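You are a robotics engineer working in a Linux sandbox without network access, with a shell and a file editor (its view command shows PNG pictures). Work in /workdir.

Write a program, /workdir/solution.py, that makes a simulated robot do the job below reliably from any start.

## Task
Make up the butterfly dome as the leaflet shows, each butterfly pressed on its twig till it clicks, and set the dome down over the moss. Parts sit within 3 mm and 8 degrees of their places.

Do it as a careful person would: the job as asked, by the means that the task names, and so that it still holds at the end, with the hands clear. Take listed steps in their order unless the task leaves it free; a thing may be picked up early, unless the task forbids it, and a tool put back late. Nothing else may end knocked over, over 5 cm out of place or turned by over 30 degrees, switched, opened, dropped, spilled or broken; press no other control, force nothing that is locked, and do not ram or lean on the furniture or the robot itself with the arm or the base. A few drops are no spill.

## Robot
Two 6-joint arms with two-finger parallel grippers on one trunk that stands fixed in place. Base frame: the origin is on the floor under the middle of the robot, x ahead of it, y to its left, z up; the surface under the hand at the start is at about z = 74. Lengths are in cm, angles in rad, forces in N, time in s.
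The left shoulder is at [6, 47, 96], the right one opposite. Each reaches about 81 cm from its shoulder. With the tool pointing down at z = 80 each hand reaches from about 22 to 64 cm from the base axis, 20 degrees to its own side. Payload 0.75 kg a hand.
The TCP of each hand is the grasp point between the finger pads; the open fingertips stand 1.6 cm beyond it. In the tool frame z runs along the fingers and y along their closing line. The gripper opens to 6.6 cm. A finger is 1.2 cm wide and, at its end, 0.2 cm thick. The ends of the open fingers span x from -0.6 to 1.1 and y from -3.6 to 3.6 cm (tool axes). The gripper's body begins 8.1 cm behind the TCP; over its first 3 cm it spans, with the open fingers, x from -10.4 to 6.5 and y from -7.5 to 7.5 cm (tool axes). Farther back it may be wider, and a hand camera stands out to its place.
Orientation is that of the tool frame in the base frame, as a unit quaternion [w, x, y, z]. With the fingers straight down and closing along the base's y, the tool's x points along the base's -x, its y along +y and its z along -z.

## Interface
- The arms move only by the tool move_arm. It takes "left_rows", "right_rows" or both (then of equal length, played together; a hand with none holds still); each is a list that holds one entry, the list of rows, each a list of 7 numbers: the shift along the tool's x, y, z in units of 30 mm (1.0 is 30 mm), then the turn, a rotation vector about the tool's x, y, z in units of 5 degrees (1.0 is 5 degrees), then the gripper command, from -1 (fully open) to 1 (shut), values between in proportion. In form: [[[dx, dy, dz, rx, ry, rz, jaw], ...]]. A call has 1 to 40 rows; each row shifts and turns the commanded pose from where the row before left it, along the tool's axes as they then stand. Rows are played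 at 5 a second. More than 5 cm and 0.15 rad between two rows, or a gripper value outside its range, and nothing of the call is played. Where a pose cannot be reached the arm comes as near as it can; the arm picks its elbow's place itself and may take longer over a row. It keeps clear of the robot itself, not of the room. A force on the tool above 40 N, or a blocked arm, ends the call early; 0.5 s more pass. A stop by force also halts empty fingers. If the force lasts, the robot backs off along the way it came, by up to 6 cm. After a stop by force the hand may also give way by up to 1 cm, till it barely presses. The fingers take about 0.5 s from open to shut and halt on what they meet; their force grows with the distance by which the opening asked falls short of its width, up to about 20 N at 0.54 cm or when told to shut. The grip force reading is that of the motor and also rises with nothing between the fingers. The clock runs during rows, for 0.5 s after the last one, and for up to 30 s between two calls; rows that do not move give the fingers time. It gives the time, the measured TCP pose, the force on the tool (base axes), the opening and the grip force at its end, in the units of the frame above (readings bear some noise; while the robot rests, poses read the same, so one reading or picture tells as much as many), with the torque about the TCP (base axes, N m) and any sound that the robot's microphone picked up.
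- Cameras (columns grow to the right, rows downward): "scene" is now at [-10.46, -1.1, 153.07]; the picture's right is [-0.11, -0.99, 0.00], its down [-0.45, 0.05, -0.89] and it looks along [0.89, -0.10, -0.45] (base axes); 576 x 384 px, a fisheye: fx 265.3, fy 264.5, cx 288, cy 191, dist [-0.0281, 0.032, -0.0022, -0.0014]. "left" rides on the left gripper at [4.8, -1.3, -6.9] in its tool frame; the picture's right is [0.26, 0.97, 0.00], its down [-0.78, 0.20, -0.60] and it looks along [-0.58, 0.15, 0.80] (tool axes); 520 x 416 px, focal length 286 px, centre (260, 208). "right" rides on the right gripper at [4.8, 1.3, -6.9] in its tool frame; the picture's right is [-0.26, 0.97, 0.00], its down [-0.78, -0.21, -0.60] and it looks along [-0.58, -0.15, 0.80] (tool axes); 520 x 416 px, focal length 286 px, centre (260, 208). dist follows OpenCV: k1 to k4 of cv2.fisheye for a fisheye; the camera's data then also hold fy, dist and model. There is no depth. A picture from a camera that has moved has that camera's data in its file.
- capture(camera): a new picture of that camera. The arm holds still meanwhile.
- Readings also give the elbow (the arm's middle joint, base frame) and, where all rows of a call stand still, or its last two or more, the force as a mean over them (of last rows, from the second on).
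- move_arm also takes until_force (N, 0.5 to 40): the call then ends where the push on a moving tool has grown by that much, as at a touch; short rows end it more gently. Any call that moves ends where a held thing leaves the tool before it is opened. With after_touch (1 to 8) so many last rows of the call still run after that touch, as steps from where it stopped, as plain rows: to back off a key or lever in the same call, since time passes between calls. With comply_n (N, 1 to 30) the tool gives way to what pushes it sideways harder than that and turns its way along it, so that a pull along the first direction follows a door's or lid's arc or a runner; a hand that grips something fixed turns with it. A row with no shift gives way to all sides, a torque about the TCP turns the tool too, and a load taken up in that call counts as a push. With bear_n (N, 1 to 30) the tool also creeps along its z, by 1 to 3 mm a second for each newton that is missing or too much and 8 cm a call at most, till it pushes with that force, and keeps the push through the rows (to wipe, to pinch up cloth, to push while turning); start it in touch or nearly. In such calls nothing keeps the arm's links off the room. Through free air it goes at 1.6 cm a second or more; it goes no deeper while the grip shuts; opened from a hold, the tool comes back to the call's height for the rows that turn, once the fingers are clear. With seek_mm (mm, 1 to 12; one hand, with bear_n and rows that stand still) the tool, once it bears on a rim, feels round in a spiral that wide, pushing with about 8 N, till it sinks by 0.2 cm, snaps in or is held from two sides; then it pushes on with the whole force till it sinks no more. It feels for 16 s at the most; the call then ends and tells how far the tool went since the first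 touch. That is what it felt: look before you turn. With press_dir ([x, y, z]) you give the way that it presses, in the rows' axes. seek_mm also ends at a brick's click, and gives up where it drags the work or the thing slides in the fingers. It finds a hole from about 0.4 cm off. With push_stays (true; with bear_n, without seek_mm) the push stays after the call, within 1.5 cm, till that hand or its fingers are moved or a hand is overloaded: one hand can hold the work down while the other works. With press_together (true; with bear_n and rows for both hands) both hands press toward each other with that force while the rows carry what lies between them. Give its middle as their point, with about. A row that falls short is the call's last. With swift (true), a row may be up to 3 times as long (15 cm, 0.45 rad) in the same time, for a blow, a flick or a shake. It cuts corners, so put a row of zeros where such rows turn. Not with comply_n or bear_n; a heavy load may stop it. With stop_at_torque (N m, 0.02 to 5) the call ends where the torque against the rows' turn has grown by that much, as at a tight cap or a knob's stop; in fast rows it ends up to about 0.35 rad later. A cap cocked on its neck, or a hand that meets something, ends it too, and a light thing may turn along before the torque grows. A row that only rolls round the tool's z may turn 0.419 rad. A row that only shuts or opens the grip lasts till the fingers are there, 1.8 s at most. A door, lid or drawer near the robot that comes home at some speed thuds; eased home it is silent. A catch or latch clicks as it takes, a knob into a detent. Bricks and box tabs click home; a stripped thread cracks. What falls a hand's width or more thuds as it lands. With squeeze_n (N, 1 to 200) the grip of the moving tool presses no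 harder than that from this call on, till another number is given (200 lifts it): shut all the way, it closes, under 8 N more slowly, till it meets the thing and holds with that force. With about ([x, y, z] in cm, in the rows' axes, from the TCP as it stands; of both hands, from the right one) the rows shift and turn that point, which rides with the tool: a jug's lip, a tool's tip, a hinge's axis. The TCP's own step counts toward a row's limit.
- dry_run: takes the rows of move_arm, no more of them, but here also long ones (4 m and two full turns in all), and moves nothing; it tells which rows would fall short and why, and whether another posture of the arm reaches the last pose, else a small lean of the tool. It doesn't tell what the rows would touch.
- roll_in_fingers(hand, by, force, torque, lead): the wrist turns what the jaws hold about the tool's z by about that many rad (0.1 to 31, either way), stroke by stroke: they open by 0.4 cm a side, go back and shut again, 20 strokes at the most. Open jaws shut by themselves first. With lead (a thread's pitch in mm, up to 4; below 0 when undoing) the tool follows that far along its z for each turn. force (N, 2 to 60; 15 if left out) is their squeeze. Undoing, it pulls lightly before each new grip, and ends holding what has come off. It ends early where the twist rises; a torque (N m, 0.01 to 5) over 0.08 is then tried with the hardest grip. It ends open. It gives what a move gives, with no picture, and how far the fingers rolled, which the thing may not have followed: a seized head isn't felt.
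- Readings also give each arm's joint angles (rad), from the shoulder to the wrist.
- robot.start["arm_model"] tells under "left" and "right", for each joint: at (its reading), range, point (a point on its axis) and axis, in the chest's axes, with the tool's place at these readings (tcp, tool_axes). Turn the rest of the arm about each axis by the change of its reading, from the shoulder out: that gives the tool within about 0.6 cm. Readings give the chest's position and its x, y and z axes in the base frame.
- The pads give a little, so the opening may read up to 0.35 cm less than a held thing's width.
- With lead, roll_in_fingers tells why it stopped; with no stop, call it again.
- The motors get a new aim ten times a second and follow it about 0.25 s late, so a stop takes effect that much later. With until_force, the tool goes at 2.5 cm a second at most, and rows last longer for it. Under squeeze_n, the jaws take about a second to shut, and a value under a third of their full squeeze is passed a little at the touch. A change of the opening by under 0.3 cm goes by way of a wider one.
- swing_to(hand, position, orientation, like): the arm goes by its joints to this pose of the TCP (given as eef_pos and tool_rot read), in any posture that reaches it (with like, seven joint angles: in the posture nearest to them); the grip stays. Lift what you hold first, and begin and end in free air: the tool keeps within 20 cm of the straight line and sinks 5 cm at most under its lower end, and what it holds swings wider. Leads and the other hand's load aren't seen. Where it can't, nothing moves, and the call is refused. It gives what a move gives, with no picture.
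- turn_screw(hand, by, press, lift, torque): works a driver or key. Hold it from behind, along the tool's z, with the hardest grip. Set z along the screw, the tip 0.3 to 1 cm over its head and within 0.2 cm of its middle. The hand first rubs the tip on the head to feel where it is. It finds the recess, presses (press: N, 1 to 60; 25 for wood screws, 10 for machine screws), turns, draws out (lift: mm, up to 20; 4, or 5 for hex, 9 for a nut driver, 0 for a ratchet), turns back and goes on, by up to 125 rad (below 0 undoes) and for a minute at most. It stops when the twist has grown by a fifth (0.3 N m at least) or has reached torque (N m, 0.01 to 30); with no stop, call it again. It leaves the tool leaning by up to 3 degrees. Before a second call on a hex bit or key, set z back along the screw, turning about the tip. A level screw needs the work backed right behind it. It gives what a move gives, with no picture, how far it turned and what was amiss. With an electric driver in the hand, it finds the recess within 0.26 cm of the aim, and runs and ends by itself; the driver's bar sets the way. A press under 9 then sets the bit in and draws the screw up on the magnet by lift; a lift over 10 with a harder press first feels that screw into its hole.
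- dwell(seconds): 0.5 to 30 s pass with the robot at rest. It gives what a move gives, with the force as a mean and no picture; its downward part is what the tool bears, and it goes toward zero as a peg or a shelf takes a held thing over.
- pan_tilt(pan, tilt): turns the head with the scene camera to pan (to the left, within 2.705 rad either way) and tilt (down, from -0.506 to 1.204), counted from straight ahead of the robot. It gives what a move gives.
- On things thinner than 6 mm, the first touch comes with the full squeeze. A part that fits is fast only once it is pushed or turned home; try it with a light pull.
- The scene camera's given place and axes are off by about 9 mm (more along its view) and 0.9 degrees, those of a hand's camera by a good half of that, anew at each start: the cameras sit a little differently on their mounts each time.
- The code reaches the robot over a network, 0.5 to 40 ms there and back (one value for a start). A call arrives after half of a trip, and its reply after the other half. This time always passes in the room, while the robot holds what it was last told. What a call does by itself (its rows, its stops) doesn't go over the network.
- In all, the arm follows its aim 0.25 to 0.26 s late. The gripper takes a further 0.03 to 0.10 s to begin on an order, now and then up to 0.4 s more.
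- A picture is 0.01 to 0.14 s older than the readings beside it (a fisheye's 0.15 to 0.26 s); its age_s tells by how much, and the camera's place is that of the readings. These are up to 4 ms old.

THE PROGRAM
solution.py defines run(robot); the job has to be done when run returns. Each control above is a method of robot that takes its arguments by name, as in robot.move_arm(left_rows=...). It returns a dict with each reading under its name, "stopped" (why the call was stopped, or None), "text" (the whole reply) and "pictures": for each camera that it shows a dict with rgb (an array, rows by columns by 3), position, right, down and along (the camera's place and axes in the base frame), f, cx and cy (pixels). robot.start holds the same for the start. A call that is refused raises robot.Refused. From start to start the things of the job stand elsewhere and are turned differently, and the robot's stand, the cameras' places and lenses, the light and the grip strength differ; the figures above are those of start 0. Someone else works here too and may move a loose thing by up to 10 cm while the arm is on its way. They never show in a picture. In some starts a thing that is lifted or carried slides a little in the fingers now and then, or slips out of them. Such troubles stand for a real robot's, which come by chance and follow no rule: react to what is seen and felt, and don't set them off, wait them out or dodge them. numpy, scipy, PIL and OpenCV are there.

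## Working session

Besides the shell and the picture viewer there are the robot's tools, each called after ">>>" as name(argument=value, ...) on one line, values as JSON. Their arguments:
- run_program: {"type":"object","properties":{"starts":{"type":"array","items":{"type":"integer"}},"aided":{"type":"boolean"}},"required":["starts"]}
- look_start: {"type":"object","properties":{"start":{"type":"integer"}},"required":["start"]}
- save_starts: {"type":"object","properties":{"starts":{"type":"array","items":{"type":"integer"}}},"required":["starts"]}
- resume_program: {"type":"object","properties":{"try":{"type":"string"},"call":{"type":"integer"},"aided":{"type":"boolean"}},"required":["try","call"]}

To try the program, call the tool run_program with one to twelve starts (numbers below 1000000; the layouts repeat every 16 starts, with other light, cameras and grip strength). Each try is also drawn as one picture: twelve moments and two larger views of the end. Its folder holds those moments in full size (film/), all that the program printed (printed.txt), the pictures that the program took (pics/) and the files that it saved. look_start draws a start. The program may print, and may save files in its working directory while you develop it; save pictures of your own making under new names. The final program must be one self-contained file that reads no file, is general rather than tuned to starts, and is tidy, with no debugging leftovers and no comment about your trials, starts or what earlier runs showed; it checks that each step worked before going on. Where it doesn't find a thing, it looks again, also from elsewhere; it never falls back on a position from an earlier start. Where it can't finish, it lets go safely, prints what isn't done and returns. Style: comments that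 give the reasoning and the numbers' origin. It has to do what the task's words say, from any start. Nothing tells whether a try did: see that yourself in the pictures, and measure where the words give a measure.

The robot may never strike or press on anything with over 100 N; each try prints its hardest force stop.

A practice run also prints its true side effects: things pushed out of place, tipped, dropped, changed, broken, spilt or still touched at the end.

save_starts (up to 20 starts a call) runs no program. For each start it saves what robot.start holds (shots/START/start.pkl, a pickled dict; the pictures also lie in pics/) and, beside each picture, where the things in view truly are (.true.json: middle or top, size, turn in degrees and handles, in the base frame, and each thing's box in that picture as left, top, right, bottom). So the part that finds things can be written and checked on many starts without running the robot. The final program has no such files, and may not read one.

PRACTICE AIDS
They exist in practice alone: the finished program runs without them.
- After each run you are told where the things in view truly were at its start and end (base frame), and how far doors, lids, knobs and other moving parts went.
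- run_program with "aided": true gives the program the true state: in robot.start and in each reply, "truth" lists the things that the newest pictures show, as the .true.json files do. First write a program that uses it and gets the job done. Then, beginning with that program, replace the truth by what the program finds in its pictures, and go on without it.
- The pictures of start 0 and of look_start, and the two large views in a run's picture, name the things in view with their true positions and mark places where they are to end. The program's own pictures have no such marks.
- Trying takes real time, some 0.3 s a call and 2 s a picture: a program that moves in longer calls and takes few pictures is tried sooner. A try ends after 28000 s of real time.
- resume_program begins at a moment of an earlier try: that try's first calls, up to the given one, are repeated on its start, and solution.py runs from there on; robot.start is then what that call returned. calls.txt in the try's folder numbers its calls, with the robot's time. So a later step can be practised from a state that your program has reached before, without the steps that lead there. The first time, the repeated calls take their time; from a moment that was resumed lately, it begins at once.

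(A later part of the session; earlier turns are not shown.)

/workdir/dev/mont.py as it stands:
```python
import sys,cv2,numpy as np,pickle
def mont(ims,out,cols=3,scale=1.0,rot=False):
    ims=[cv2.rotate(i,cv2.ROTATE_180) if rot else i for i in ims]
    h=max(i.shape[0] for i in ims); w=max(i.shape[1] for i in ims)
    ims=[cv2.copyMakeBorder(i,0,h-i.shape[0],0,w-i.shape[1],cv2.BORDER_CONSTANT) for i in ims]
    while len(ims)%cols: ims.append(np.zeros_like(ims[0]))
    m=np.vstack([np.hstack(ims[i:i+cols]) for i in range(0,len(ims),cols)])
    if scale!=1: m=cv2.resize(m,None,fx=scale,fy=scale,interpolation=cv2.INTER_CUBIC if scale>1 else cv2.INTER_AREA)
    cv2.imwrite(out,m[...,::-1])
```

```bash
cd /workdir; cat dev/debug.py dev/e10.py dev/load.py; cat runs/015_start4/trace.txt | cut -c1-200 | head -150
```

```text
# ======== development only ========
import pickle, time, traceback, sys
np.set_printoptions(precision=2, suppress=True, linewidth=200)
_LOGF=open('trace.txt','w'); _VIEWS=[]; _FITS=[]; _STATE={'truth':[], 't':0}
def say(*a): print('%.0f'%_STATE['t'],*a,file=_LOGF,flush=True)
def _wrap(cls,name,after=None,before=None):
    f=getattr(cls,name,None)
    if f is None: return
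    def g(self,*a,**k):
        if before: before(self,*a,**k)
        t=time.process_time(); r=f(self,*a,**k); _STATE['dt']=time.process_time()-t
        if after: after(self,r,*a,**k)
        return r
    setattr(cls,name,g)
def _pose(P): return f"{P[:3,3]} lean {np.degrees(lean_of(P)):.1f} yaw {np.degrees(yaw_of(P)):.0f}"
def _truth(kind,P):
    c=apply(P,(kind.corners.min(0)+kind.corners.max(0))/2); T=[t for t in _STATE['truth'] if kind.name in t['name'] and 'board' not in t['name'] and 'leaflet' not in t['name']]
    if not T: return ''
    t=min(T,key=lambda t:length(t['centre']-c)); return f"| truth err {c-t['centre']} tilt {t['tilt']} yaw {t['yaw']+90}"
def _snap(self,v,arm):
    v.n=len(_VIEWS); _VIEWS.append(dict(png=cv2.imencode('.png',v.rgb.astype(np.uint8))[1],side=arm.side,motors=arm.motors,opening=arm.opening,pose=v.pose,board=arm.board_rgb,hands=[(a.pose,a.opening) for a in (arm,self.other(arm))],truth=_STATE['truth'],t=_STATE['t']))
    say('  snap',v.n,arm.side,'eye',v.pose[:3,3])
def _orient(self,r,v):
    if hasattr(v,'n'): _VIEWS[v.n].update(pose=v.pose,board=v.arm.board_rgb,hands=[(v.blockers[0][0],v.opening)])
def _fit(self,f,views,kind,guess,doubt,without=(),**k):
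    if _STATE.get('quiet'): return
    _FITS.append(dict(views=[(v.n,v.pose) for v in views],kind=kind.name,guess=guess,pose=f.pose,doubt=doubt,opts=k,base=self.base.pose,others=[(t.kind.name,t.pose) for t in self.things if t not in without]))
    if kind is BASE and len(views)==1 and f.share>.6: return
    say('  fit',len(_FITS)-1,kind.name,f.shares,f.counts,_pose(f.pose),'moved',f.pose[:3,3]-guess[:3,3],_truth(kind,f.pose) if kind is not BASE else '')
def _read(self,r,reply):
    _STATE['t']=reply['time']; x=[l for l in reply['text'].split('\n') if not l.startswith(('left_','right_','chest','head ','time','left joints','right joints'))]
    if x and reply['time']>0: say('  TEXT',str(x)[:400])
def _glide(self,r,goal,step=.5):
    p=self.grip[:3,3] if self.load else PAD
    say('    glide',self.side[0],'to',apply(goal,p),'miss(r,t,z mm)',(about(2,-self.wish[0])@(apply(self.pose,p)-apply(goal,p))*10).round(1),'F',self.reply[self.side+'_force'],'w',self.opening,'call',_STATE.get('n'))
def _tool(T): return f"{T[:3,3]} tilt {np.degrees(np.arcsin(-T[2,0])):.0f} head {np.degrees(np.arctan2(-T[0,1],T[1,1])):.0f}"
_wrap(Eyes,'snap',_snap); _wrap(Eyes,'orient',_orient); _wrap(Eyes,'fit',_fit); _wrap(Arm,'read',_read); _wrap(Arm,'glide',_glide)
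_wrap(Arm,'set_jaw',lambda s,r,o,**k:say('    jaw',round(o,2),'->',s.opening,s.reply[s.side+'_grasp_force']))
_wrap(Space,'travel',lambda s,r,a,g:say('  travel',a.side,_tool(a.pose_at(g)),'miss',a.pose[:3,3]-a.pose_at(g)[:3,3],'q',g,'call',_STATE.get('n')))
_wrap(Eyes,'calibrate',lambda s,r,V:say('  cal',list(V[-1].sightings),np.degrees(V[-1].arm.errors[:9]),V[-1].arm.errors[9:],_pose(s.base.pose),'%.1fs'%_STATE['dt']))
_wrap(Hands,'plan',lambda s,r,t,seat,*a,**k:say('PLAN',seat.name,'%.2f'%r[0],r[1] and (r[1][0].side,_tool(r[1][1])),'%.1fs'%_STATE['dt']))
_wrap(Hands,'watch',lambda s,r,a,seat,*x,**k:say('  WATCH offset',r,'lean %.1f'%np.degrees(lean_of(a.load.pose))))
class _Robot:
    def __init__(s,r): s.r=r; _STATE['n']=0
    def __getattr__(s,n):
        f=getattr(s.r,n)
        if n in('start','Refused'): return f
        def g(**k):
            _STATE['n']+=1; r=f(**k)
            if n=='capture':
                _STATE['truth']=r.get('truth',[])
                if k['camera']=='scene': _STATE.setdefault('scene',[]).append(r['pictures']['scene'])
            return r
        return g
_run=run
def run(robot):
    try: _run(_Robot(robot))
    except Exception: say(traceback.format_exc()); print(traceback.format_exc()[-600:])
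    finally: pickle.dump((_VIEWS,_FITS,_STATE.get('scene')),open('log.pkl','wb')); say('cpu',time.process_time())

def run(robot):
    b=Hands(robot)
    for a in b.arms: b.park(a)
    b.find_base(); views=b.survey(); T={}
    for v in _VIEWS:
        for t in v['truth']: T[t['name'] if 'dome' in t['name'] or 'fly' in t['name'] or 'crys' in t['name'] else tuple(np.round(t['centre']))]=t
    seats=leaflet()
    for kind in {s.kind for s in seats}:
        for t in T.values():
            if kind.name in t['name'] and 'board' not in t['name'] and 'leaflet' not in t['name']:
                R=about(2,(t['yaw']+90)*DEG); b.things.append(Thing(kind,make_pose(t['centre']-R@(kind.corners.min(0)+kind.corners.max(0))/2,R)))
    for seat in seats:
        try:
            (m,p),thing=max(((b.plan(t,seat),t) for t in b.things if t.kind is seat.kind and t not in [s.thing for s in seats]),key=lambda x:x[0][0])
            arm,g,w=p; b.pick(arm,thing,g,w); b.place(arm,seat,w)
        except Failed as e:
            say('FAILED',e); print(seat.name,e); break
    for a in b.arms: b.park(a)
import sys,glob,time; sys.path.insert(0,'dev')
from mont import *
for f in sorted(glob.glob('src/*.py')): exec(open(f).read())
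np.set_printoptions(precision=2, suppress=True, linewidth=220)
def draw(view,solids,pose,blockers=(),pad=14,box=None,size=380):
    pts,n,c=outline(view,solids,pose,blockers); uv=view.project(apply(pose,pts)); g,cl=find_edges(view,uv,n,c,2) if len(pts) else ([],[])
    allp=view.project(apply(pose,np.concatenate([s.corners for s in solids]))) if box is None else np.array(box)
    allp=np.clip(allp,0,view.size)
    mid=(allp.min(0)+allp.max(0))/2; z=size/(np.ptp(allp,axis=0).max()+2*pad)
    A=np.array([[-z,0,size/2+z*mid[0]],[0,-z,size/2+z*mid[1]]])
    im=cv2.warpAffine((255*(view.rgb/255)**.75).astype(np.uint8),A,(size,size),flags=cv2.INTER_CUBIC)
    for p,gg,k in zip(uv,g,cl):
        q=A@[*p,1]; cv2.circle(im,(int(round(q[0])),int(round(q[1]))),1,(0,255,255) if k>.3 and abs(gg)<1.3 else (255,0,255),-1)
    return im
6   travel left [ 40.27  47.   112.27] tilt 14 head -0 miss [-0.26  0.07  0.11] q [ 0.  -0.2  1.6  0.   1.5  0. ] call 2
14   travel right [ 40.27 -47.   112.27] tilt 14 head -0 miss [-0.2  -0.16  0.08] q [ 0.  -0.2  1.6  0.   1.5  0. ] call 4
22   travel left [45.87  9.09 97.64] tilt 5 head -53 miss [-0.11 -0.07 -0.  ] q [-0.75  0.67  0.84 -0.02  1.54  0.18] call 7
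22   snap 0 left eye [ 41.57  12.57 104.14]
22   cal ['base', 'fingers'] [ 0.12 -0.03 -0.03  0.26  0.44 -0.25 -0.02 -0.06 -0.04] [-0.05 -0.26  0.12  0.05 -0.01  0.04] [49.64  3.87 77.49] lean 0.0 yaw 2 0.1s
29   travel left [35.1   3.46 96.94] tilt 19 head -5 miss [-0.02  0.09 -0.39] q [-1.09  0.47  1.25  0.29  1.26 -1.07] call 9
29   snap 1 left eye [ 28.34   2.52 101.5 ]
29   cal ['base', 'fingers'] [ 0.04 -0.03 -0.16  0.11  0.87  1.3   0.24 -0.2  -0.12] [-0.09 -0.26  0.1   0.01  0.    0.08] [49.06  3.8  77.46] lean 0.0 yaw 0 0.1s
39   travel left [49.91 10.65 95.07] tilt 5 head -105 miss [-0.05  0.05  0.  ] q [-0.66  0.85  0.6  -0.08  1.66  1.16] call 12
39   snap 2 left eye [ 49.79  16.17 101.48]
39   cal ['base', 'fingers'] [-0.01  0.15 -0.23  0.17  0.72  1.77 -0.05 -0.24 -0.13] [-0.1  -0.25  0.13 -0.    0.    0.08] [49.23  3.63 77.42] lean 0.0 yaw -0 0.1s
45   travel left [ 35.27  11.04 101.01] tilt -9 head -82 miss [ 0.01  0.07 -0.33] q [-0.92  0.48  1.07  0.08  1.73  0.51] call 14
45   snap 3 left eye [ 33.32  14.3  108.19]
45   cal ['fingers'] [-0.01  0.17 -0.22  0.18  0.71  1.77 -0.08 -0.24 -0.15] [-0.08 -0.25  0.13  0.   -0.    0.07] [49.23  3.63 77.39] lean 0.0 yaw -0 0.1s
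49   travel left [ 33.29  25.51 102.92] tilt -9 head -47 miss [-0.01 -0.04 -0.18] q [-0.68  0.07  1.6   0.02  1.63  0.14] call 16
49   snap 4 left eye [ 29.78  26.98 110.22]
49   cal ['base', 'fingers'] [-0.02  0.19 -0.28  0.24  0.94  1.3   0.06 -0.26 -0.18] [-0.09 -0.25  0.12  0.   -0.    0.08] [49.17  3.78 77.36] lean 0.0 yaw 0 0.2s
52   travel left [ 39.93  30.21 102.21] tilt -2 head -0 miss [-0.08 -0.05  0.05] q [-0.45  0.09  1.59 -0.02  1.49 -0.44] call 18
52   snap 5 left eye [ 35.41  28.65 109.24]
52   cal ['fingers'] [-0.01  0.2  -0.26  0.24  0.93  1.3   0.05 -0.27 -0.18] [-0.08 -0.25  0.12  0.   -0.    0.06] [49.17  3.79 77.33] lean 0.0 yaw 0 0.1s
58   travel left [ 50.98  34.03 101.13] tilt 5 head -63 miss [-0.08 -0.03 -0.04] q [-0.25  0.34  1.27 -0.07  1.47  0.84] call 20
58   snap 6 left eye [ 47.14  37.96 107.48]
58   cal ['fingers'] [-0.01  0.2  -0.24  0.25  0.91  1.3   0.03 -0.27 -0.19] [-0.08 -0.25  0.12  0.   -0.    0.05] [49.17  3.8  77.31] lean 0.0 yaw 0 0.1s
63   travel left [51.64 15.33 99.33] tilt 5 head -45 miss [-0.06 -0.02 -0.07] q [-0.6   0.71  0.71 -0.02  1.63  0.18] call 22
63   snap 7 left eye [ 46.78  17.91 105.67]
63   cal ['base', 'fingers'] [-0.02  0.2  -0.09  0.35  0.6   1.46 -0.09 -0.18 -0.13] [-0.07 -0.26  0.13 -0.    0.    0.04] [49.3   3.73 77.29] lean 0.0 yaw 0 0.2s
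70   travel left [ 40.27  47.   112.32] tilt 14 head -0 miss [-0.04 -0.01 -0.12] q [ 0.  -0.2  1.6  0.   1.5  0. ] call 24
78   travel right [42.46 -4.5  96.22] tilt 12 head 60 miss [-0.16  0.02  0.07] q [ 0.85  0.6   1.02  0.04  1.31 -0.2 ] call 25
78   snap 8 right eye [ 38.13  -9.1  102.13]
78   cal ['base', 'fingers'] [-0.11 -0.07 -0.06  2.32 -2.13  4.13 -0.14 -0.03  0.12] [-0.24 -0.15  0.29 -0.05 -0.01 -0.03] [49.62  4.01 77.28] lean 0.0 yaw 1 0.5s
84   travel right [34.74  3.69 96.74] tilt 19 head 9 miss [-0.02 -0.    0.12] q [ 1.15  0.73  0.8  -0.28  1.43  1.  ] call 27
84   snap 9 right eye [ 28.19   3.75 101.72]
84   cal ['base', 'fingers'] [-0.2  -0.18 -0.02  2.54 -1.96  4.04  0.04 -0.02  0.11] [-0.27 -0.16  0.28 -0.01 -0.01 -0.01] [49.53  3.95 77.27] lean 0.0 yaw 0 0.3s
91   travel right [ 49.87 -10.89  96.78] tilt 19 head 99 miss [-0.09 -0.16 -0.46] q [ 0.58  0.7   0.85  0.3   1.46 -1.17] call 29
91   snap 10 right eye [ 49.79 -17.53 101.21]
91   cal ['base', 'fingers'] [-0.04 -0.11 -0.26  2.2  -1.86  4.29  0.21 -0.05  0.09] [-0.31 -0.17  0.28 -0.04 -0.01 -0.07] [49.56  3.96 77.28] lean 0.0 yaw 0 0.3s
96   travel right [ 35.06  -6.51 100.42] tilt -2 head 86 miss [ 0.06 -0.05 -0.27] q [ 0.95  0.54  0.97 -0.02  1.66 -0.55] call 31
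96   snap 11 right eye [ 33.74 -10.62 107.02]
96   cal ['fingers'] [-0.04 -0.11 -0.26  2.2  -1.86  4.29  0.19 -0.05  0.1 ] [-0.3  -0.17  0.28 -0.04 -0.01 -0.07] [49.56  3.96 77.29] lean 0.0 yaw 0 0.2s
100   travel right [ 33.46 -18.14 102.99] tilt -9 head 54 miss [ 0.03  0.01 -0.19] q [ 0.82  0.24  1.36 -0.02  1.7  -0.13] call 33
100   snap 12 right eye [ 30.65 -20.15 110.12]
100   cal ['base', 'fingers'] [-0.06  0.1  -0.42  2.22 -1.8   4.16  0.2  -0.06  0.09] [-0.3  -0.17  0.27 -0.04 -0.    0.03] [49.56  3.95 77.26] lean 0.0 yaw 0 0.3s
105   travel right [ 37.61 -21.56 101.19] tilt 5 head -1 miss [-0.02 -0.08 -0.16] q [ 0.71  0.12  1.58 -0.06  1.37  0.74] call 35
105   snap 13 right eye [ 32.67 -20.37 107.35]
105   cal ['fingers'] [-0.06  0.11 -0.4   2.22 -1.82  4.16  0.18 -0.06  0.09] [-0.3  -0.17  0.27 -0.04 -0.    0.02] [49.56  3.95 77.24] lean 0.0 yaw 0 0.2s
112   travel right [ 51.97 -26.73 101.17] tilt 5 head 69 miss [-0.11 -0.   -0.02] q [ 0.39  0.48  1.06  0.06  1.55 -0.82] call 37
112   snap 14 right eye [ 49.09 -31.04 107.44]
112   cal ['fingers'] [-0.06  0.11 -0.38  2.22 -1.83  4.16  0.17 -0.06  0.09] [-0.29 -0.17  0.27 -0.04 -0.01  0.02] [49.56  3.95 77.22] lean 0.0 yaw 0 0.2s
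116   travel right [50.33 -9.79 98.07] tilt 12 head 50 miss [ 0.04 -0.07 -0.06] q [ 0.68  0.7   0.78  0.04  1.45 -0.19] call 39
116   snap 15 right eye [ 45.83 -13.53 103.65]
116   cal ['base', 'fingers'] [-0.08  0.07 -0.26  2.21 -1.99  4.13  0.08 -0.07  0.08] [-0.29 -0.16  0.29 -0.04  0.   -0.02] [49.62  3.99 77.23] lean 0.0 yaw 0 0.3s
116 PLAN crystal in the rear hole 1.59 ('left', '[-0.02 -0.04  4.08] tilt 30 head 60') 0.3s
124   travel right [ 40.22 -47.   112.25] tilt 14 head -0 miss [-0.17 -0.03 -0.08] q [ 0.  -0.2  1.6  0.   1.5  0. ] call 41
134   travel left [51.09 33.03 83.94] tilt 30 head 98 miss [ 0.05 -0.03  0.05] q [-0.47  0.76  1.24  0.42  1.47 -2.3 ] call 43
134   snap 16 left eye [53.69 25.85 87.6 ]
134   fit 0 crystal [0.87] [107] [50.62 36.14 75.12] lean 1.7 yaw 37 moved [-0.08  0.34  0.02] | truth err [-0.04  0.27  0.02] tilt 0 yaw 38.0
136     glide l to [50.92 34.23 81.4 ] miss(r,t,z mm) [-0.2 -0.2  0. ] F [-0.8, 0.2, 2.7] w 3.0 call 45
137     glide l to [50.83 34.91 80.29] miss(r,t,z mm) [ 0.2 -0.1 -0.3] F [1.8, -0.9, 3.9] w 3.0 call 46
138     glide l to [50.74 35.53 79.27] miss(r,t,z mm) [-0.  -0.5 -0. ] F [0.7, -0.4, 3.2] w 3.0 call 47
140     glide l to [50.67 36.05 78.42] miss(r,t,z mm) [-0.  -0.2  0.8] F [1.7, -1.3, 4.4] w 3.0 call 48
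142     jaw 0 -> 1.56 5.9
144     jaw 0 -> 1.48 28.4
147     glide l to [50.63 35.92 78.24] miss(r,t,z mm) [-1.5  0.5 -4.4] F [2.6, 0.4, -7.6] w 1.48 call 51
147   snap 17 left eye [53.16 28.77 85.03]
147   fit 1 crystal [0.87] [125] [50.46 36.22 77.73] lean 2.0 yaw 39 moved [-0.05  0.19 -0.07] | truth err [-0.15  0.41 -0.08] tilt 2 yaw 37.0
159   travel left [54.57  4.14 83.76] tilt 31 head -61 miss [0.04 0.03 0.17] q [-0.66  0.87  1.03 -0.32  0.76  0.58] call 54
166   travel right [44.88 -4.2  88.67] tilt 33 head 46 miss [-0.11 -0.1   0.1 ] q [ 0.84  0.52  1.52 -0.03  0.53  0.05] call 55
166   snap 18 right eye [38.87 -8.84 91.99]
166   snap 19 left eye [49.65 10.04 87.33]
166   snap 20 right eye [38.87 -8.84 91.99]
166   fit 2 base [0.91 0.93] [125 367] [49.72  3.98 77.23] lean 0.0 yaw 1 moved [ 0.1  -0.02 -0.  ] 
166   fit 5 crystal [0.98 0.82] [124  51] [54.68  4.04 79.83] lean 0.6 yaw -119 moved [ 0.01 -0.03 -0.07] | truth err [ 0.29  0.52 -0.17] tilt 1 yaw 239.0
166   WATCH offset [-0.04  0.    3.81] lean 0.6
167     glide l to [54.72  4.04 79.23] miss(r,t,z mm) [-1.5 -1.1 -0.5] F [2.4, -2.7, 3.4] w 1.48 call 59
168     glide l to [54.72  4.04 78.83] miss(r,t,z mm) [-1.3 -0.4 -0.7] F [0.3, -1.4, 4.2] w 1.48 call 60
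169     glide l to [54.72  4.04 78.43] miss(r,t,z mm) [-2.1 -0.2 -2.4] F [-4.8, 3.4, 2.9] w 1.48 call 61
170     glide l to [54.72  4.04 78.03] miss(r,t,z mm) [-1.9 -0.1 -1.6] F [-4.7, 3.3, 4.0] w 1.48 call 62
170   snap 21 left eye [49.57 10.14 85.4 ]
170   snap 22 right eye [38.87 -8.84 91.99]
170   fit 6 base [0.68 0.83] [154 358] [49.67  3.92 77.23] lean 0.0 yaw 1 moved [-0.05 -0.06 -0.  ] 
170   fit 9 crystal [0.98 0.79] [128  48] [54.53  4.16 77.9 ] lean 0.9 yaw -119 moved [-0.03  0.    0.03] | truth err [ 0.17  0.54 -0.2 ] tilt 2 yaw 239.0
170   WATCH offset [-0.13  0.11  1.87] lean 0.9
172     glide l to [54.67  4.04 77.83] miss(r,t,z mm) [-0.5  1.4 -2.4] F [-9.3, 8.1, 1.4] w 1.48 call 65
172     glide l to [54.67  4.04 77.63] miss(r,t,z mm) [-0.8  0.5 -2. ] F [-10.3, 8.3, 1.3] w 1.48 call 66
173     glide l to [54.67  4.04 77.48] miss(r,t,z mm) [-0.7  0.4 -0.6] F [-8.4, 6.5, 2.6] w 1.48 call 67
174     glide l to [54.67  4.04 77.13] miss(r,t,z mm) [-0.1  0.   1.2] F [-5.1, 3.7, 4.3] w 1.48 call 68
176     glide l to [54.67  4.04 76.83] miss(r,t,z mm) [-0.1  0.2  0.4] F [-7.1, 5.8, 2.7] w 1.48 call 69
177     glide l to [54.67  4.04 76.53] miss(r,t,z mm) [ 0.  -0.   0.6] F [-5.1, 4.7, 3.8] w 1.48 call 70
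178     glide l to [54.67  4.04 76.23] miss(r,t,z mm) [-0.2 -0.1  0.6] F [-3.8, 2.8, 2.5] w 1.49 call 71
179     glide l to [54.67  4.04 75.93] miss(r,t,z mm) [ 0.2 -0.1  0.8] F [-3.6, 4.4, 4.4] w 1.49 call 72
180     glide l to [54.67  4.04 75.63] miss(r,t,z mm) [ 0.7 -0.2  3.7] F [-5.7, 6.5, 6.7] w 1.49 call 73
182     glide l to [54.67  4.04 75.33] miss(r,t,z mm) [ 1.4 -0.2  6.7] F [-11.0, 8.5, 11.1] w 1.49 call 74
183     glide l to [54.67  4.04 75.03] miss(r,t,z mm) [ 3.1 -0.7  9.7] F [-4.8, 5.1, 10.5] w 1.49 call 75
184     glide l to [54.67  4.04 74.73] miss(r,t,z mm) [ 3.7 -1.1 12.6] F [-11.3, 10.2, 14.1] w 1.49 call 76
184   snap 23 left eye [49.83  9.85 83.31]
184   snap 24 right eye [38.87 -8.84 91.99]
184   fit 10 base [0.9  0.43] [208 336] [49.75  3.92 77.23] lean 0.0 yaw 1 moved [ 0.09 -0.   -0.  ] 
184   fit 13 crystal [0.92 0.62] [90 29] [54.81  3.95 76.02] lean 3.8 yaw -120 moved [-0.09  0.22  0.03] | truth err [ 0.2   0.5  -0.19] tilt 5 yaw 239.0
184   WATCH offset [ 0.06 -0.02 -0.01] lean 3.8
186     glide l to [54.58  4.26 76.06] miss(r,t,z mm) [ 2.  -0.7  0.1] F [6.2, -4.6, -4.4] w 1.48 call 79
187     jaw 3.0 -> 2.96 0.1
191     glide l to [53.26  6.69 84.99] miss(r,t,z mm) [ 1.8 -0.1 -1.9] F [12.6, -9.7, -4.6] w 2.96 call 81
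191   snap 25 left eye [48.41 12.52 88.95]
191   snap 26 right eye [38.87 -8.84 91.99]
191   fit 14 base [0.24 0.91] [161 342] [49.51  3.89 77.23] lean 0.0 yaw 2 moved [-0.24 -0.03 -0.  ] 
191   fit 17 crystal [0.91 0.91] [78 47] [54.51  4.03 75.99] lean 0.6 yaw -122 moved [-0.3   0.08 -0.03] | truth err [ 0.11  0.31 -0.21] tilt 0 yaw 238.0
191 PLAN toadstool in the middle hole 1.34 ('left', '[-0.03  0.08  3.68] tilt 20 head 110') 0.6s
191 PLAN toadstool in the middle hole 1.36 ('left', '[-0.02 -0.04  3.68] tilt 30 head 70') 0.3s
199   travel right [ 40.22 -47.   112.25] tilt 14 head -0 miss [-0.08  0.18 -0.12] q [ 0.  -0.2  1.6  0.   1.5  0. ] call 84
212   travel left [40.78 33.07 83.54] tilt 30 head 115 miss [-0.07  0.12  0.09] q [-0.53  0.55  1.64  0.29  1.4  -2.66] call 86
212   snap 27 left eye [45.25 27.07 87.17]
212   fit 18 toadstool [0.71] [120] [39.7  35.64 75.47] lean 0.2 yaw 45 moved [0.1  0.04 0.37] | truth err [0.1  0.03 0.37] tilt 0 yaw 45.0
213     glide l to [40.44 34.03 81.4 ] miss(r,t,z mm) [0.6 0.4 0.1] F [0.5, -1.6, 4.5] w 3.76 call 88
215     glide l to [40.16 34.63 80.27] miss(r,t,z mm) [ 0.1 -0.1  0.3] F [0.9, -1.2, 3.1] w 3.76 call 89
216     glide l to [39.91 35.17 79.24] miss(r,t,z mm) [-0.3 -0.4  0.5] F [1.1, -1.1, 2.5] w 3.76 call 90
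217     glide l to [39.7  35.63 78.37] miss(r,t,z mm) [-0.4 -0.4  0.4] F [1.5, -1.7, 4.0] w 3.76 call 91
219     jaw 0 -> 2.42 4.8
221     jaw 0 -> 2.31 31.9
224     glide l to [39.7  35.59 78.51] miss(r,t,z mm) [-0.8 -0.8 -4.4] F [0.2, -1.0, -5.8] w 2.31 call 94
224   snap 28 left eye [44.2  29.44 85.23]
224   fit 19 toadstool [0.7] [163] [39.55 35.72 77.92] lean 1.4 yaw 45 moved [-0.04  0.16 -0.16] | truth err [0.   0.12 0.21] tilt 1 yaw 45.0
236   travel left [49.26  4.04 83.53] tilt 30 head -43 miss [ 0.09 -0.06  0.24] q [-0.78  0.72  1.32  0.01  0.58 -0.05] call 97
243   travel right [41.72 -6.35 88.67] tilt 33 head 60 miss [-0.2  -0.02  0.04] q [ 0.8   0.42  1.69  0.28  0.48 -0.45] call 98
243   snap 29 right eye [ 36.83 -12.16  91.91]
243   snap 30 left eye [42.87  7.96 87.33]
243   snap 31 right eye [ 36.83 -12.16  91.91]
243   fit 20 base [0.62 0.76] [248 304] [49.69  4.05 77.23] lean 0.0 yaw 1 moved [0.17 0.17 0.  ] 
243   fit 23 toadstool [0.9 0.3] [158  40] [49.48  3.69 79.85] lean 1.3 yaw -113 moved [ 0.06 -0.1  -0.12] | truth err [0.06 0.53 0.05] tilt 1 yaw 247.0
243   WATCH offset [-0.   -0.35  3.83] lean 1.3
244     glide l to [49.49  4.05 79.23] miss(r,t,z mm) [-1.7 -0.1 -1. ] F [-9.5, 8.8, 0.9] w 2.31 call 102
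246     glide l to [49.49  4.05 78.83] miss(r,t,z mm) [-1.   0.2 -1.4] F [-7.3, 8.0, 1.3] w 2.31 call 103
247     glide l to [49.49  4.05 78.43] miss(r,t,z mm) [-0.3  0.2  0.5] F [0.4, -1.0, 4.2] w 2.31 call 104
248     glide l to [49.49  4.05 78.03] miss(r,t,z mm) [-0.6  0.3 -0.5] F [0.8, -1.8, 4.3] w 2.31 call 105
248   snap 32 left eye [42.96  8.21 85.64]
248   snap 33 right eye [ 36.83 -12.16  91.91]
248   fit 24 base [0.89 0.7 ] [257 279] [49.64  4.15 77.23] lean 0.0 yaw 1 moved [-0.05  0.1   0.  ] 
248   fit 27 toadstool [0.89 0.29] [163  35] [49.43  4.21 78.11] lean 0.2 yaw -113 moved [-0.04  0.1   0.13] | truth err [0.03 0.71 0.01] tilt 2 yaw 248.0
248   WATCH offset [-0.01  0.07  2.08] lean 0.2
249     glide l to [49.44  4.15 77.83] miss(r,t,z mm) [-0.5  0.5 -0.6] F [0.0, -0.3, 3.7] w 2.31 call 108
250     glide l to [49.44  4.15 77.63] miss(r,t,z mm) [-0.8 -0.1 -0.9] F [-1.2, 1.8, 3.6] w 2.31 call 109
251     glide l to [49.44  4.15 77.48] miss(r,t,z mm) [-0.6 -0.1  0.5] F [-1.6, 2.6, 6.3] w 2.31 call 110
252     glide l to [49.44  4.15 77.13] miss(r,t,z mm) [ 0.6 -0.2  3.5] F [-4.4, 3.8, 7.8] w 2.31 call 111
253     glide l to [49.44  4.15 76.83] miss(r,t,z mm) [ 2.1 -0.3  6.7] F [-3.0, 1.8, 9.7] w 2.31 call 112
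254     glide l to [49.44  4.15 76.53] miss(r,t,z mm) [ 1.2 -0.2  2.5] F [-3.3, 3.9, 5.9] w 2.31 call 113
255     glide l to [49.44  4.15 76.23] miss(r,t,z mm) [ 1.2 -0.3  4.4] F [-3.3, 2.5, 8.5] w 2.31 call 114
256     glide l to [49.44  4.15 75.93] miss(r,t,z mm) [ 2.  -0.2  6.8] F [-5.0, 5.5, 12.0] w 2.31 call 115
258     glide l to [49.44  4.15 75.63] miss(r,t,z mm) [ 2.7 -0.2  9.1] F [-6.6, 7.1, 14.0] w 2.31 call 116
259     glide l to [49.44  4.15 75.33] miss(r,t,z mm) [ 3.3 -0.2 11.8] F [-7.5, 7.1, 16.8] w 2.31 call 117
260     glide l to [49.44  4.15 75.03] miss(r,t,z mm) [ 4.2 -0.3 14.6] F [-9.4, 9.5, 19.1] w 2.31 call 118
261     glide l to [49.44  4.15 74.73] miss(r,t,z mm) [ 5.  -0.1 17.5] F [-10.8, 10.6, 21.6] w 2.31 call 119
```

```bash
cd /workdir; sed -n '151,420p' runs/015_start4/trace.txt | grep -v 'snap' | grep -v 'travel' | cut -c1-175 | awk '!/glide/ || NR%2==0' | head -130
```

```text
264     glide l to [49.44  4.15 74.13] miss(r,t,z mm) [ 7.4  0.2 23. ] F [-16.4, 15.7, 25.8] w 2.31 call 121
265   fit 28 base [0.76 0.15] [279 261] [49.89  3.9  77.23] lean 0.0 yaw 1 moved [ 0.25 -0.25 -0.  ] 
265   fit 31 toadstool [0.71 0.57] [153  14] [49.37  4.18 76.49] lean 9.9 yaw -113 moved [-0.72  0.62  0.25] | truth err [-0.04  0.86 -0.04] tilt 13 yaw 243.0
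265   WATCH offset [-0.07  0.03  0.46] lean 9.9
269     jaw 3.8 -> 3.8 0.0
272   fit 32 base [0.98 0.08] [286 295] [49.64  4.03 77.23] lean 0.0 yaw 1 moved [ 0.   -0.12 -0.  ] 
272   fit 35 toadstool [0.5  0.49] [96 55] [49.18  4.22 76.19] lean 7.0 yaw -113 moved [-0.19  0.04 -0.3 ] | truth err [ 0.09  0.57 -0.02] tilt 0 yaw 238.0
272 PLAN toadstool in the front hole 1.37 ('right', '[-0.01 -0.02  3.68] tilt 25 head -130') 0.7s
284   fit 36 toadstool [0.72] [116] [33.66  2.7  75.36] lean 0.8 yaw -170 moved [0.06 0.   0.26] | truth err [0.09 0.02 0.26] tilt 0 yaw 190.0
285     glide r to [33.    1.46 81.45] miss(r,t,z mm) [-0.6  1.7  0.4] F [-5.2, -7.4, 1.7] w 3.8 call 133
288     glide r to [33.5   2.36 79.17] miss(r,t,z mm) [ 0.6 -0.1  0.4] F [-4.2, -6.8, 2.5] w 3.8 call 135
292     jaw 0 -> 2.37 8.8
293     jaw 0 -> 2.28 30.8
296     glide r to [33.53  2.48 78.32] miss(r,t,z mm) [-1.6  0.7 -3.7] F [2.5, 3.5, -5.5] w 2.28 call 139
296   fit 37 toadstool [0.82] [158] [33.56  2.62 77.84] lean 1.0 yaw -169 moved [ 0.17  0.25 -0.11] | truth err [0.12 0.13 0.14] tilt 1 yaw 190.0
308   fit 38 base [0.67 0.95] [232 281] [49.74  3.97 77.23] lean 0.0 yaw 1 moved [ 0.1  -0.06  0.  ] 
308   fit 41 toadstool [0.51 0.74] [ 41 156] [44.97  3.92 79.62] lean 1.2 yaw -180 moved [ 0.08  0.07 -0.15] | truth err [0.22 0.33 0.02] tilt 2 yaw 180.0
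308   WATCH offset [-0.07  0.03  3.59] lean 1.2
311     glide r to [45.04  3.89 78.83] miss(r,t,z mm) [-2.2 -0.5 -2.2] F [-5.5, -7.0, 1.8] w 2.27 call 147
313     glide r to [45.04  3.89 78.03] miss(r,t,z mm) [-1.6 -0.  -1.1] F [-7.9, -9.7, 2.0] w 2.27 call 149
313   fit 42 base [0.7  0.93] [219 331] [49.77  4.01 77.23] lean 0.0 yaw 1 moved [0.03 0.03 0.  ] 
313   fit 45 toadstool [0.28 0.77] [ 36 158] [44.9   3.73 77.99] lean 0.7 yaw -180 moved [-0.05 -0.04  0.08] | truth err [0.11 0.34 0.09] tilt 1 yaw 180.0
313   WATCH offset [-0.17 -0.22  1.97] lean 0.7
314     glide r to [45.07  3.95 77.83] miss(r,t,z mm) [ 2.5 -0.   4.2] F [-7.3, -8.5, 2.8] w 2.27 call 152
316     glide r to [45.07  3.95 77.48] miss(r,t,z mm) [ 2.8 -1.2  1.1] F [5.5, 6.9, 5.2] w 2.27 call 154
319     glide r to [45.07  3.95 76.83] miss(r,t,z mm) [ 3.3 -1.4  7.5] F [3.9, 4.8, 8.9] w 2.27 call 156
319   fit 46 base [0.32 0.88] [208 308] [49.81  3.97 77.23] lean 0.0 yaw 1 moved [ 0.04 -0.04  0.  ] 
319   fit 49 toadstool [0.61 0.61] [ 38 158] [45.38  4.16 77.54] lean 0.9 yaw -179 moved [-0.01  0.03 -0.04] | truth err [0.18 0.32 0.04] tilt 1 yaw 180.0
319   WATCH offset [0.27 0.26 1.51] lean 0.9
321     glide r to [45.06  3.98 79.68] miss(r,t,z mm) [-2.   0.9 -4.5] F [1.6, 2.2, -4.9] w 2.27 call 159
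321   fit 50 base [0.26 0.93] [226 283] [49.75  3.99 77.23] lean 0.0 yaw 1 moved [-0.06  0.03 -0.  ] 
321   fit 53 toadstool [0.49 0.78] [ 39 158] [44.88  3.91 79.24] lean 1.0 yaw -180 moved [0.01 0.03 0.  ] | truth err [0.22 0.32 0.04] tilt 1 yaw 180.0
321   WATCH offset [-0.16 -0.02  3.21] lean 1.0
323     glide r to [45.05  3.92 79.23] miss(r,t,z mm) [-1.3  0.5 -1.1] F [10.9, 13.7, -2.9] w 2.27 call 162
325     glide r to [45.05  3.92 78.43] miss(r,t,z mm) [-1.1 -0.3 -0.7] F [0.0, 0.0, 2.8] w 2.27 call 164
326   fit 54 base [0.19 0.94] [214 330] [49.81  3.99 77.23] lean 0.0 yaw 1 moved [ 0.07 -0.    0.  ] 
326   fit 57 toadstool [0.2  0.75] [ 35 158] [44.92  3.73 77.87] lean 0.2 yaw -180 moved [-0.04 -0.04  0.04] | truth err [0.13 0.33 0.07] tilt 1 yaw 180.0
326   WATCH offset [-0.19 -0.2   1.85] lean 0.2
328     glide r to [45.12  3.93 77.63] miss(r,t,z mm) [0.8 0.6 1.4] F [-3.3, -4.5, 3.2] w 2.27 call 169
330     glide r to [45.12  3.93 77.13] miss(r,t,z mm) [2.7 0.1 4.6] F [3.0, 3.2, 7.9] w 2.27 call 171
331   fit 58 base [0.16 0.9 ] [209 309] [49.8   3.98 77.23] lean 0.0 yaw 1 moved [-0.02 -0.01  0.  ] 
331   fit 61 toadstool [0.2  0.69] [ 35 162] [45.22  4.12 77.58] lean 1.0 yaw 180 moved [-0.06 -0.03 -0.  ] | truth err [0.16 0.33 0.08] tilt 2 yaw 180.0
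331   WATCH offset [0.12 0.2  1.55] lean 1.0
334   fit 62 base [0.11 0.93] [230 283] [49.74  4.02 77.23] lean 0.0 yaw 1 moved [-0.06  0.04 -0.  ] 
334   fit 65 toadstool [0.88 0.69] [ 40 161] [44.9   3.84 79.1 ] lean 2.9 yaw 179 moved [ 0.03  0.05 -0.04] | truth err [0.18 0.4  0.  ] tilt 3 yaw 180.0
334   WATCH offset [-0.14 -0.11  3.08] lean 2.9
337     glide r to [45.04  3.95 78.83] miss(r,t,z mm) [-1.3  0.4 -2.3] F [-5.4, -6.0, 0.5] w 2.27 call 179
339     glide r to [45.04  3.95 78.03] miss(r,t,z mm) [ 0.2 -0.5  1. ] F [-0.9, -2.6, 2.4] w 2.27 call 181
339   fit 66 base [0.1  0.92] [217 291] [49.82  4.   77.23] lean 0.0 yaw 1 moved [ 0.08 -0.02  0.  ] 
339   fit 69 toadstool [0.36 0.72] [ 39 162] [45.07  3.92 78.16] lean 0.3 yaw 179 moved [-0.02 -0.02  0.03] | truth err [0.16 0.31 0.06] tilt 0 yaw 180.0
339   WATCH offset [-0.05 -0.02  2.13] lean 0.3
340     glide r to [45.12  3.94 77.83] miss(r,t,z mm) [0.5 0.4 1.7] F [-7.8, -11.5, 1.5] w 2.27 call 184
342     glide r to [45.12  3.94 77.48] miss(r,t,z mm) [1.8 0.5 1.8] F [-2.4, -4.8, 2.8] w 2.27 call 186
344     glide r to [45.12  3.94 76.83] miss(r,t,z mm) [ 2.4 -0.3  7.1] F [-3.8, -4.2, 8.7] w 2.27 call 188
344   fit 70 base [0.09 0.88] [208 310] [49.81  3.98 77.23] lean 0.0 yaw 1 moved [-0.01 -0.03  0.  ] 
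344   fit 73 toadstool [0.67 0.64] [ 36 162] [45.26  4.13 77.57] lean 1.0 yaw 179 moved [-0.02  0.01  0.03] | truth err [0.25 0.29 0.07] tilt 3 yaw 181.0
344   WATCH offset [0.15 0.21 1.55] lean 1.0
347     glide r to [45.1   3.95 79.76] miss(r,t,z mm) [-1.   0.1 -3.8] F [3.2, 3.2, -6.1] w 2.27 call 191
347   fit 74 base [0.12 0.93] [228 282] [49.76  3.99 77.23] lean 0.0 yaw 1 moved [-0.05  0.01 -0.  ] 
347   fit 77 toadstool [0.85 0.74] [ 41 163] [44.95  3.81 79.33] lean 3.7 yaw 179 moved [-0.07 -0.07 -0.05] | truth err [ 0.26  0.39 -0.07] tilt 4 yaw 181.0
347   WATCH offset [-0.11 -0.12  3.3 ] lean 3.7
348     glide r to [45.06  3.93 79.23] miss(r,t,z mm) [-2.  -0.8 -4.6] F [10.6, 14.1, -3.8] w 2.27 call 194
351     glide r to [45.06  3.93 78.43] miss(r,t,z mm) [-0.8  0.5 -0.5] F [-5.5, -8.0, 2.0] w 2.27 call 196
352   fit 78 base [0.11 0.92] [218 315] [49.81  4.01 77.23] lean 0.0 yaw 1 moved [0.04 0.02 0.  ] 
352   fit 79 base [0.5] [206] [49.99  3.89 77.52] lean 0.1 yaw 1 moved [ 0.18 -0.12  0.29] 
352   fit 81 toadstool [0.19 0.71] [ 36 166] [44.86  3.69 77.91] lean 0.6 yaw 179 moved [-0.06 -0.04  0.05] | truth err [0.17 0.31 0.01] tilt 1 yaw 181.0
352   WATCH offset [-0.25 -0.25  1.89] lean 0.6
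353     glide r to [45.11  3.94 77.83] miss(r,t,z mm) [1.8 0.9 3.6] F [-8.5, -10.4, 0.9] w 2.27 call 200
355     glide r to [45.11  3.94 77.48] miss(r,t,z mm) [3.3 0.9 3.2] F [0.6, 1.5, 2.4] w 2.27 call 202
357     glide r to [45.11  3.94 76.83] miss(r,t,z mm) [3.4 0.6 7.4] F [-2.2, -2.5, 8.8] w 2.26 call 204
357   fit 82 base [0.08 0.9 ] [208 270] [49.82  4.   77.23] lean 0.0 yaw 1 moved [ 0.01 -0.01  0.  ] 
357   fit 83 base [0.4] [200] [49.99  3.91 77.48] lean 0.1 yaw 1 moved [ 0.17 -0.09  0.26] 
357   fit 85 toadstool [0.14 0.68] [ 37 168] [45.17  4.16 77.56] lean 1.2 yaw 179 moved [-0.09 -0.09 -0.01] | truth err [0.11 0.29 0.06] tilt 2 yaw 182.0
357   WATCH offset [0.05 0.23 1.53] lean 1.2
360   fit 86 base [0.11 0.93] [227 283] [49.75  4.   77.23] lean 0.0 yaw 1 moved [-0.07  0.   -0.  ] 
360   fit 87 base [0.13] [223] [49.79  3.99 77.28] lean 0.0 yaw 1 moved [ 0.05 -0.01  0.05] 
360   fit 89 toadstool [0.17 0.83] [ 36 166] [44.97  3.82 79.38] lean 1.1 yaw 180 moved [0.03 0.07 0.06] | truth err [0.1  0.34 0.08] tilt 2 yaw 182.0
360   WATCH offset [-0.08 -0.11  3.35] lean 1.1
361     glide r to [45.05  3.93 79.23] miss(r,t,z mm) [-1.4 -1.5 -3.1] F [3.0, 2.9, 2.1] w 2.26 call 210
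364     glide r to [45.05  3.93 78.43] miss(r,t,z mm) [-3.7 -0.1 -3.4] F [-6.7, -10.0, 2.4] w 2.26 call 212
365   fit 90 base [0.11 0.93] [215 289] [49.81  3.99 77.23] lean 0.0 yaw 1 moved [ 0.06 -0.01  0.  ] 
365   fit 91 base [0.12] [208] [49.89  3.97 77.3 ] lean 0.0 yaw 1 moved [ 0.07 -0.01  0.08] 
365   fit 93 toadstool [0.14 0.73] [ 36 165] [44.97  3.8  77.92] lean 0.8 yaw -180 moved [ 0.01  0.01 -0.02] | truth err [0.19 0.32 0.02] tilt 2 yaw 181.0
365   WATCH offset [-0.15 -0.13  1.89] lean 0.8
366     glide r to [45.11  3.93 77.83] miss(r,t,z mm) [-0.7  0.4 -0.2] F [-8.8, -11.5, 0.9] w 2.26 call 216
368     glide r to [45.11  3.93 77.48] miss(r,t,z mm) [-0.3  0.6  0.8] F [-5.9, -7.5, 4.5] w 2.26 call 218
370     glide r to [45.11  3.93 76.83] miss(r,t,z mm) [2.7 0.  7.5] F [-5.9, -7.8, 7.4] w 2.26 call 220
370   fit 94 base [0.07 0.93] [208 283] [49.82  4.01 77.23] lean 0.0 yaw 1 moved [0.01 0.02 0.  ] 
370   fit 95 base [0.12] [206] [49.88  4.01 77.28] lean 0.0 yaw 1 moved [0.06 0.   0.05] 
370   fit 97 toadstool [0.09 0.73] [ 35 166] [45.23  4.09 77.58] lean 0.9 yaw -179 moved [-0.04 -0.05  0.01] | truth err [0.15 0.22 0.08] tilt 2 yaw 182.0
370   WATCH offset [0.11 0.16 1.55] lean 0.9
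373   fit 98 base [0.07 0.92] [228 281] [49.78  4.   77.23] lean 0.0 yaw 1 moved [-0.04 -0.   -0.  ] 
373   fit 99 base [0.08] [226] [49.83  4.01 77.25] lean 0.0 yaw 1 moved [0.05 0.01 0.03] 
373   fit 101 toadstool [0.16 0.84] [ 37 166] [45.17  4.05 79.57] lean 1.3 yaw -179 moved [0.01 0.02 0.02] | truth err [0.1  0.28 0.07] tilt 2 yaw 182.0
373   WATCH offset [0.09 0.11 3.54] lean 1.3
374     glide r to [45.08  3.94 79.23] miss(r,t,z mm) [2.4 0.  1.4] F [8.2, 10.0, -1.8] w 2.26 call 226
377     glide r to [45.08  3.94 78.43] miss(r,t,z mm) [-2.  -0.8 -1.4] F [-5.6, -7.3, 2.2] w 2.26 call 228
378   fit 102 base [0.07 0.92] [217 283] [49.82  4.01 77.23] lean 0.0 yaw 1 moved [0.04 0.01 0.  ] 
378   fit 103 base [0.1] [212] [49.87  4.02 77.26] lean 0.0 yaw 1 moved [0.05 0.   0.03] 
378   fit 105 toadstool [0.16 0.76] [ 37 167] [45.05  3.83 77.85] lean 1.3 yaw -179 moved [ 0.01  0.01 -0.04] | truth err [0.17 0.27 0.05] tilt 2 yaw 182.0
378   WATCH offset [-0.07 -0.13  1.83] lean 1.3
379     glide r to [45.12  3.96 77.83] miss(r,t,z mm) [ 1.2 -0.3  1.2] F [-1.6, -3.1, 3.5] w 2.26 call 232
381     glide r to [45.12  3.96 77.48] miss(r,t,z mm) [ 1.9 -0.   2.6] F [0.4, -0.3, 2.8] w 2.26 call 234
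383     glide r to [45.12  3.96 76.83] miss(r,t,z mm) [ 3.3 -0.3  7.3] F [0.7, 0.1, 8.6] w 2.26 call 236
383   fit 106 base [0.11 0.93] [208 265] [49.85  4.   77.23] lean 0.0 yaw 1 moved [ 0.03 -0.01  0.  ] 
383   fit 107 base [0.12] [206] [49.89  3.99 77.26] lean 0.0 yaw 1 moved [ 0.04 -0.01  0.03] 
383   fit 109 toadstool [0.11 0.69] [ 36 167] [45.33  4.2  77.56] lean 0.4 yaw -178 moved [-0.01 -0.01  0.01] | truth err [0.12 0.29 0.06] tilt 1 yaw 182.0
383   WATCH offset [0.18 0.26 1.54] lean 0.4
386   fit 110 base [0.07 0.93] [227 282] [49.78  4.02 77.23] lean 0.0 yaw 1 moved [-0.07  0.02 -0.  ] 
386   fit 111 base [0.1] [226] [49.85  4.03 77.27] lean 0.0 yaw 1 moved [0.07 0.01 0.05] 
386   fit 113 toadstool [0.13 0.83] [ 38 166] [45.09  4.02 79.44] lean 0.8 yaw -178 moved [-0.01  0.    0.04] | truth err [0.1  0.35 0.04] tilt 2 yaw 182.0
386   WATCH offset [0.01 0.06 3.41] lean 0.8
389     glide r to [45.1   3.95 76.07] miss(r,t,z mm) [ 7.  -1.5 15.1] F [-3.5, -6.1, 12.9] w 2.26 call 242
391     jaw 3.8 -> 3.76 0.0
394     glide r to [43.29  1.99 84.91] miss(r,t,z mm) [ 0.3  0.  -2.8] F [8.1, 10.8, -4.6] w 3.76 call 244
394   fit 114 base [0.05 0.88] [232 340] [49.77  4.02 77.23] lean 0.0 yaw 1 moved [-0.01  0.   -0.  ] 
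394   fit 115 base [0.06] [232] [49.79  4.03 77.23] lean 0.0 yaw 1 moved [0.02 0.01 0.01] 
394   fit 117 toadstool [0. 0.] [ 74 133] [45.09  4.02 79.44] lean 0.8 yaw -178 moved [0. 0. 0.] | truth err [-4.2   0.55  3.24] tilt 0 yaw 238.0
394 PLAN long twig in the rear right hole 1.60 ('left', '[ 0.01 -0.05  8.48] tilt 30 head 100') 0.8s
394 PLAN long twig in the rear right hole 1.60 ('left', '[ 0.02 -0.01  8.48] tilt 25 head -30') 0.8s
418   fit 118 long twig [0.9] [144] [39.03 20.03 74.82] lean 0.6 yaw 1 moved [ 0.03  0.53 -0.38] | truth err [ 0.01  0.58 -0.38] tilt 0 yaw 0.0
422     glide l to [39.2  19.05 84.44] miss(r,t,z mm) [ 0.2  0.8 -0.1] F [9.3, -10.6, -2.9] w 2.71 call 252
424     glide l to [39.   20.11 82.52] miss(r,t,z mm) [ 0.  -0.4 -0.2] F [8.3, -8.5, -2.5] w 2.71 call 254
426     jaw 0 -> 1.1 11.9
428     jaw 0 -> 1.11 33.3
431   fit 119 long twig [0.94] [180] [39.11 19.91 77.81] lean 2.6 yaw 1 moved [ 0.   -0.05  0.11] | truth err [-0.09  0.7  -0.29] tilt 0 yaw 0.0
453   fit 120 base [0.   0.88] [  7 256] [49.77  4.15 77.23] lean 0.0 yaw 1 moved [-0.    0.13 -0.  ] 
453   fit 121 base [0.] [7] [49.77  4.15 77.23] lean 0.0 yaw 1 moved [0. 0. 0.] 
453   fit 123 long twig [0.74 0.61] [209  88] [52.44  0.96 80.18] lean 3.5 yaw -149 moved [-0.12  0.11  0.25] | truth err [0.2  0.4  0.17] tilt 4 yaw 210.0
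453   WATCH offset [ 0.14 -0.12  4.16] lean 3.5
```

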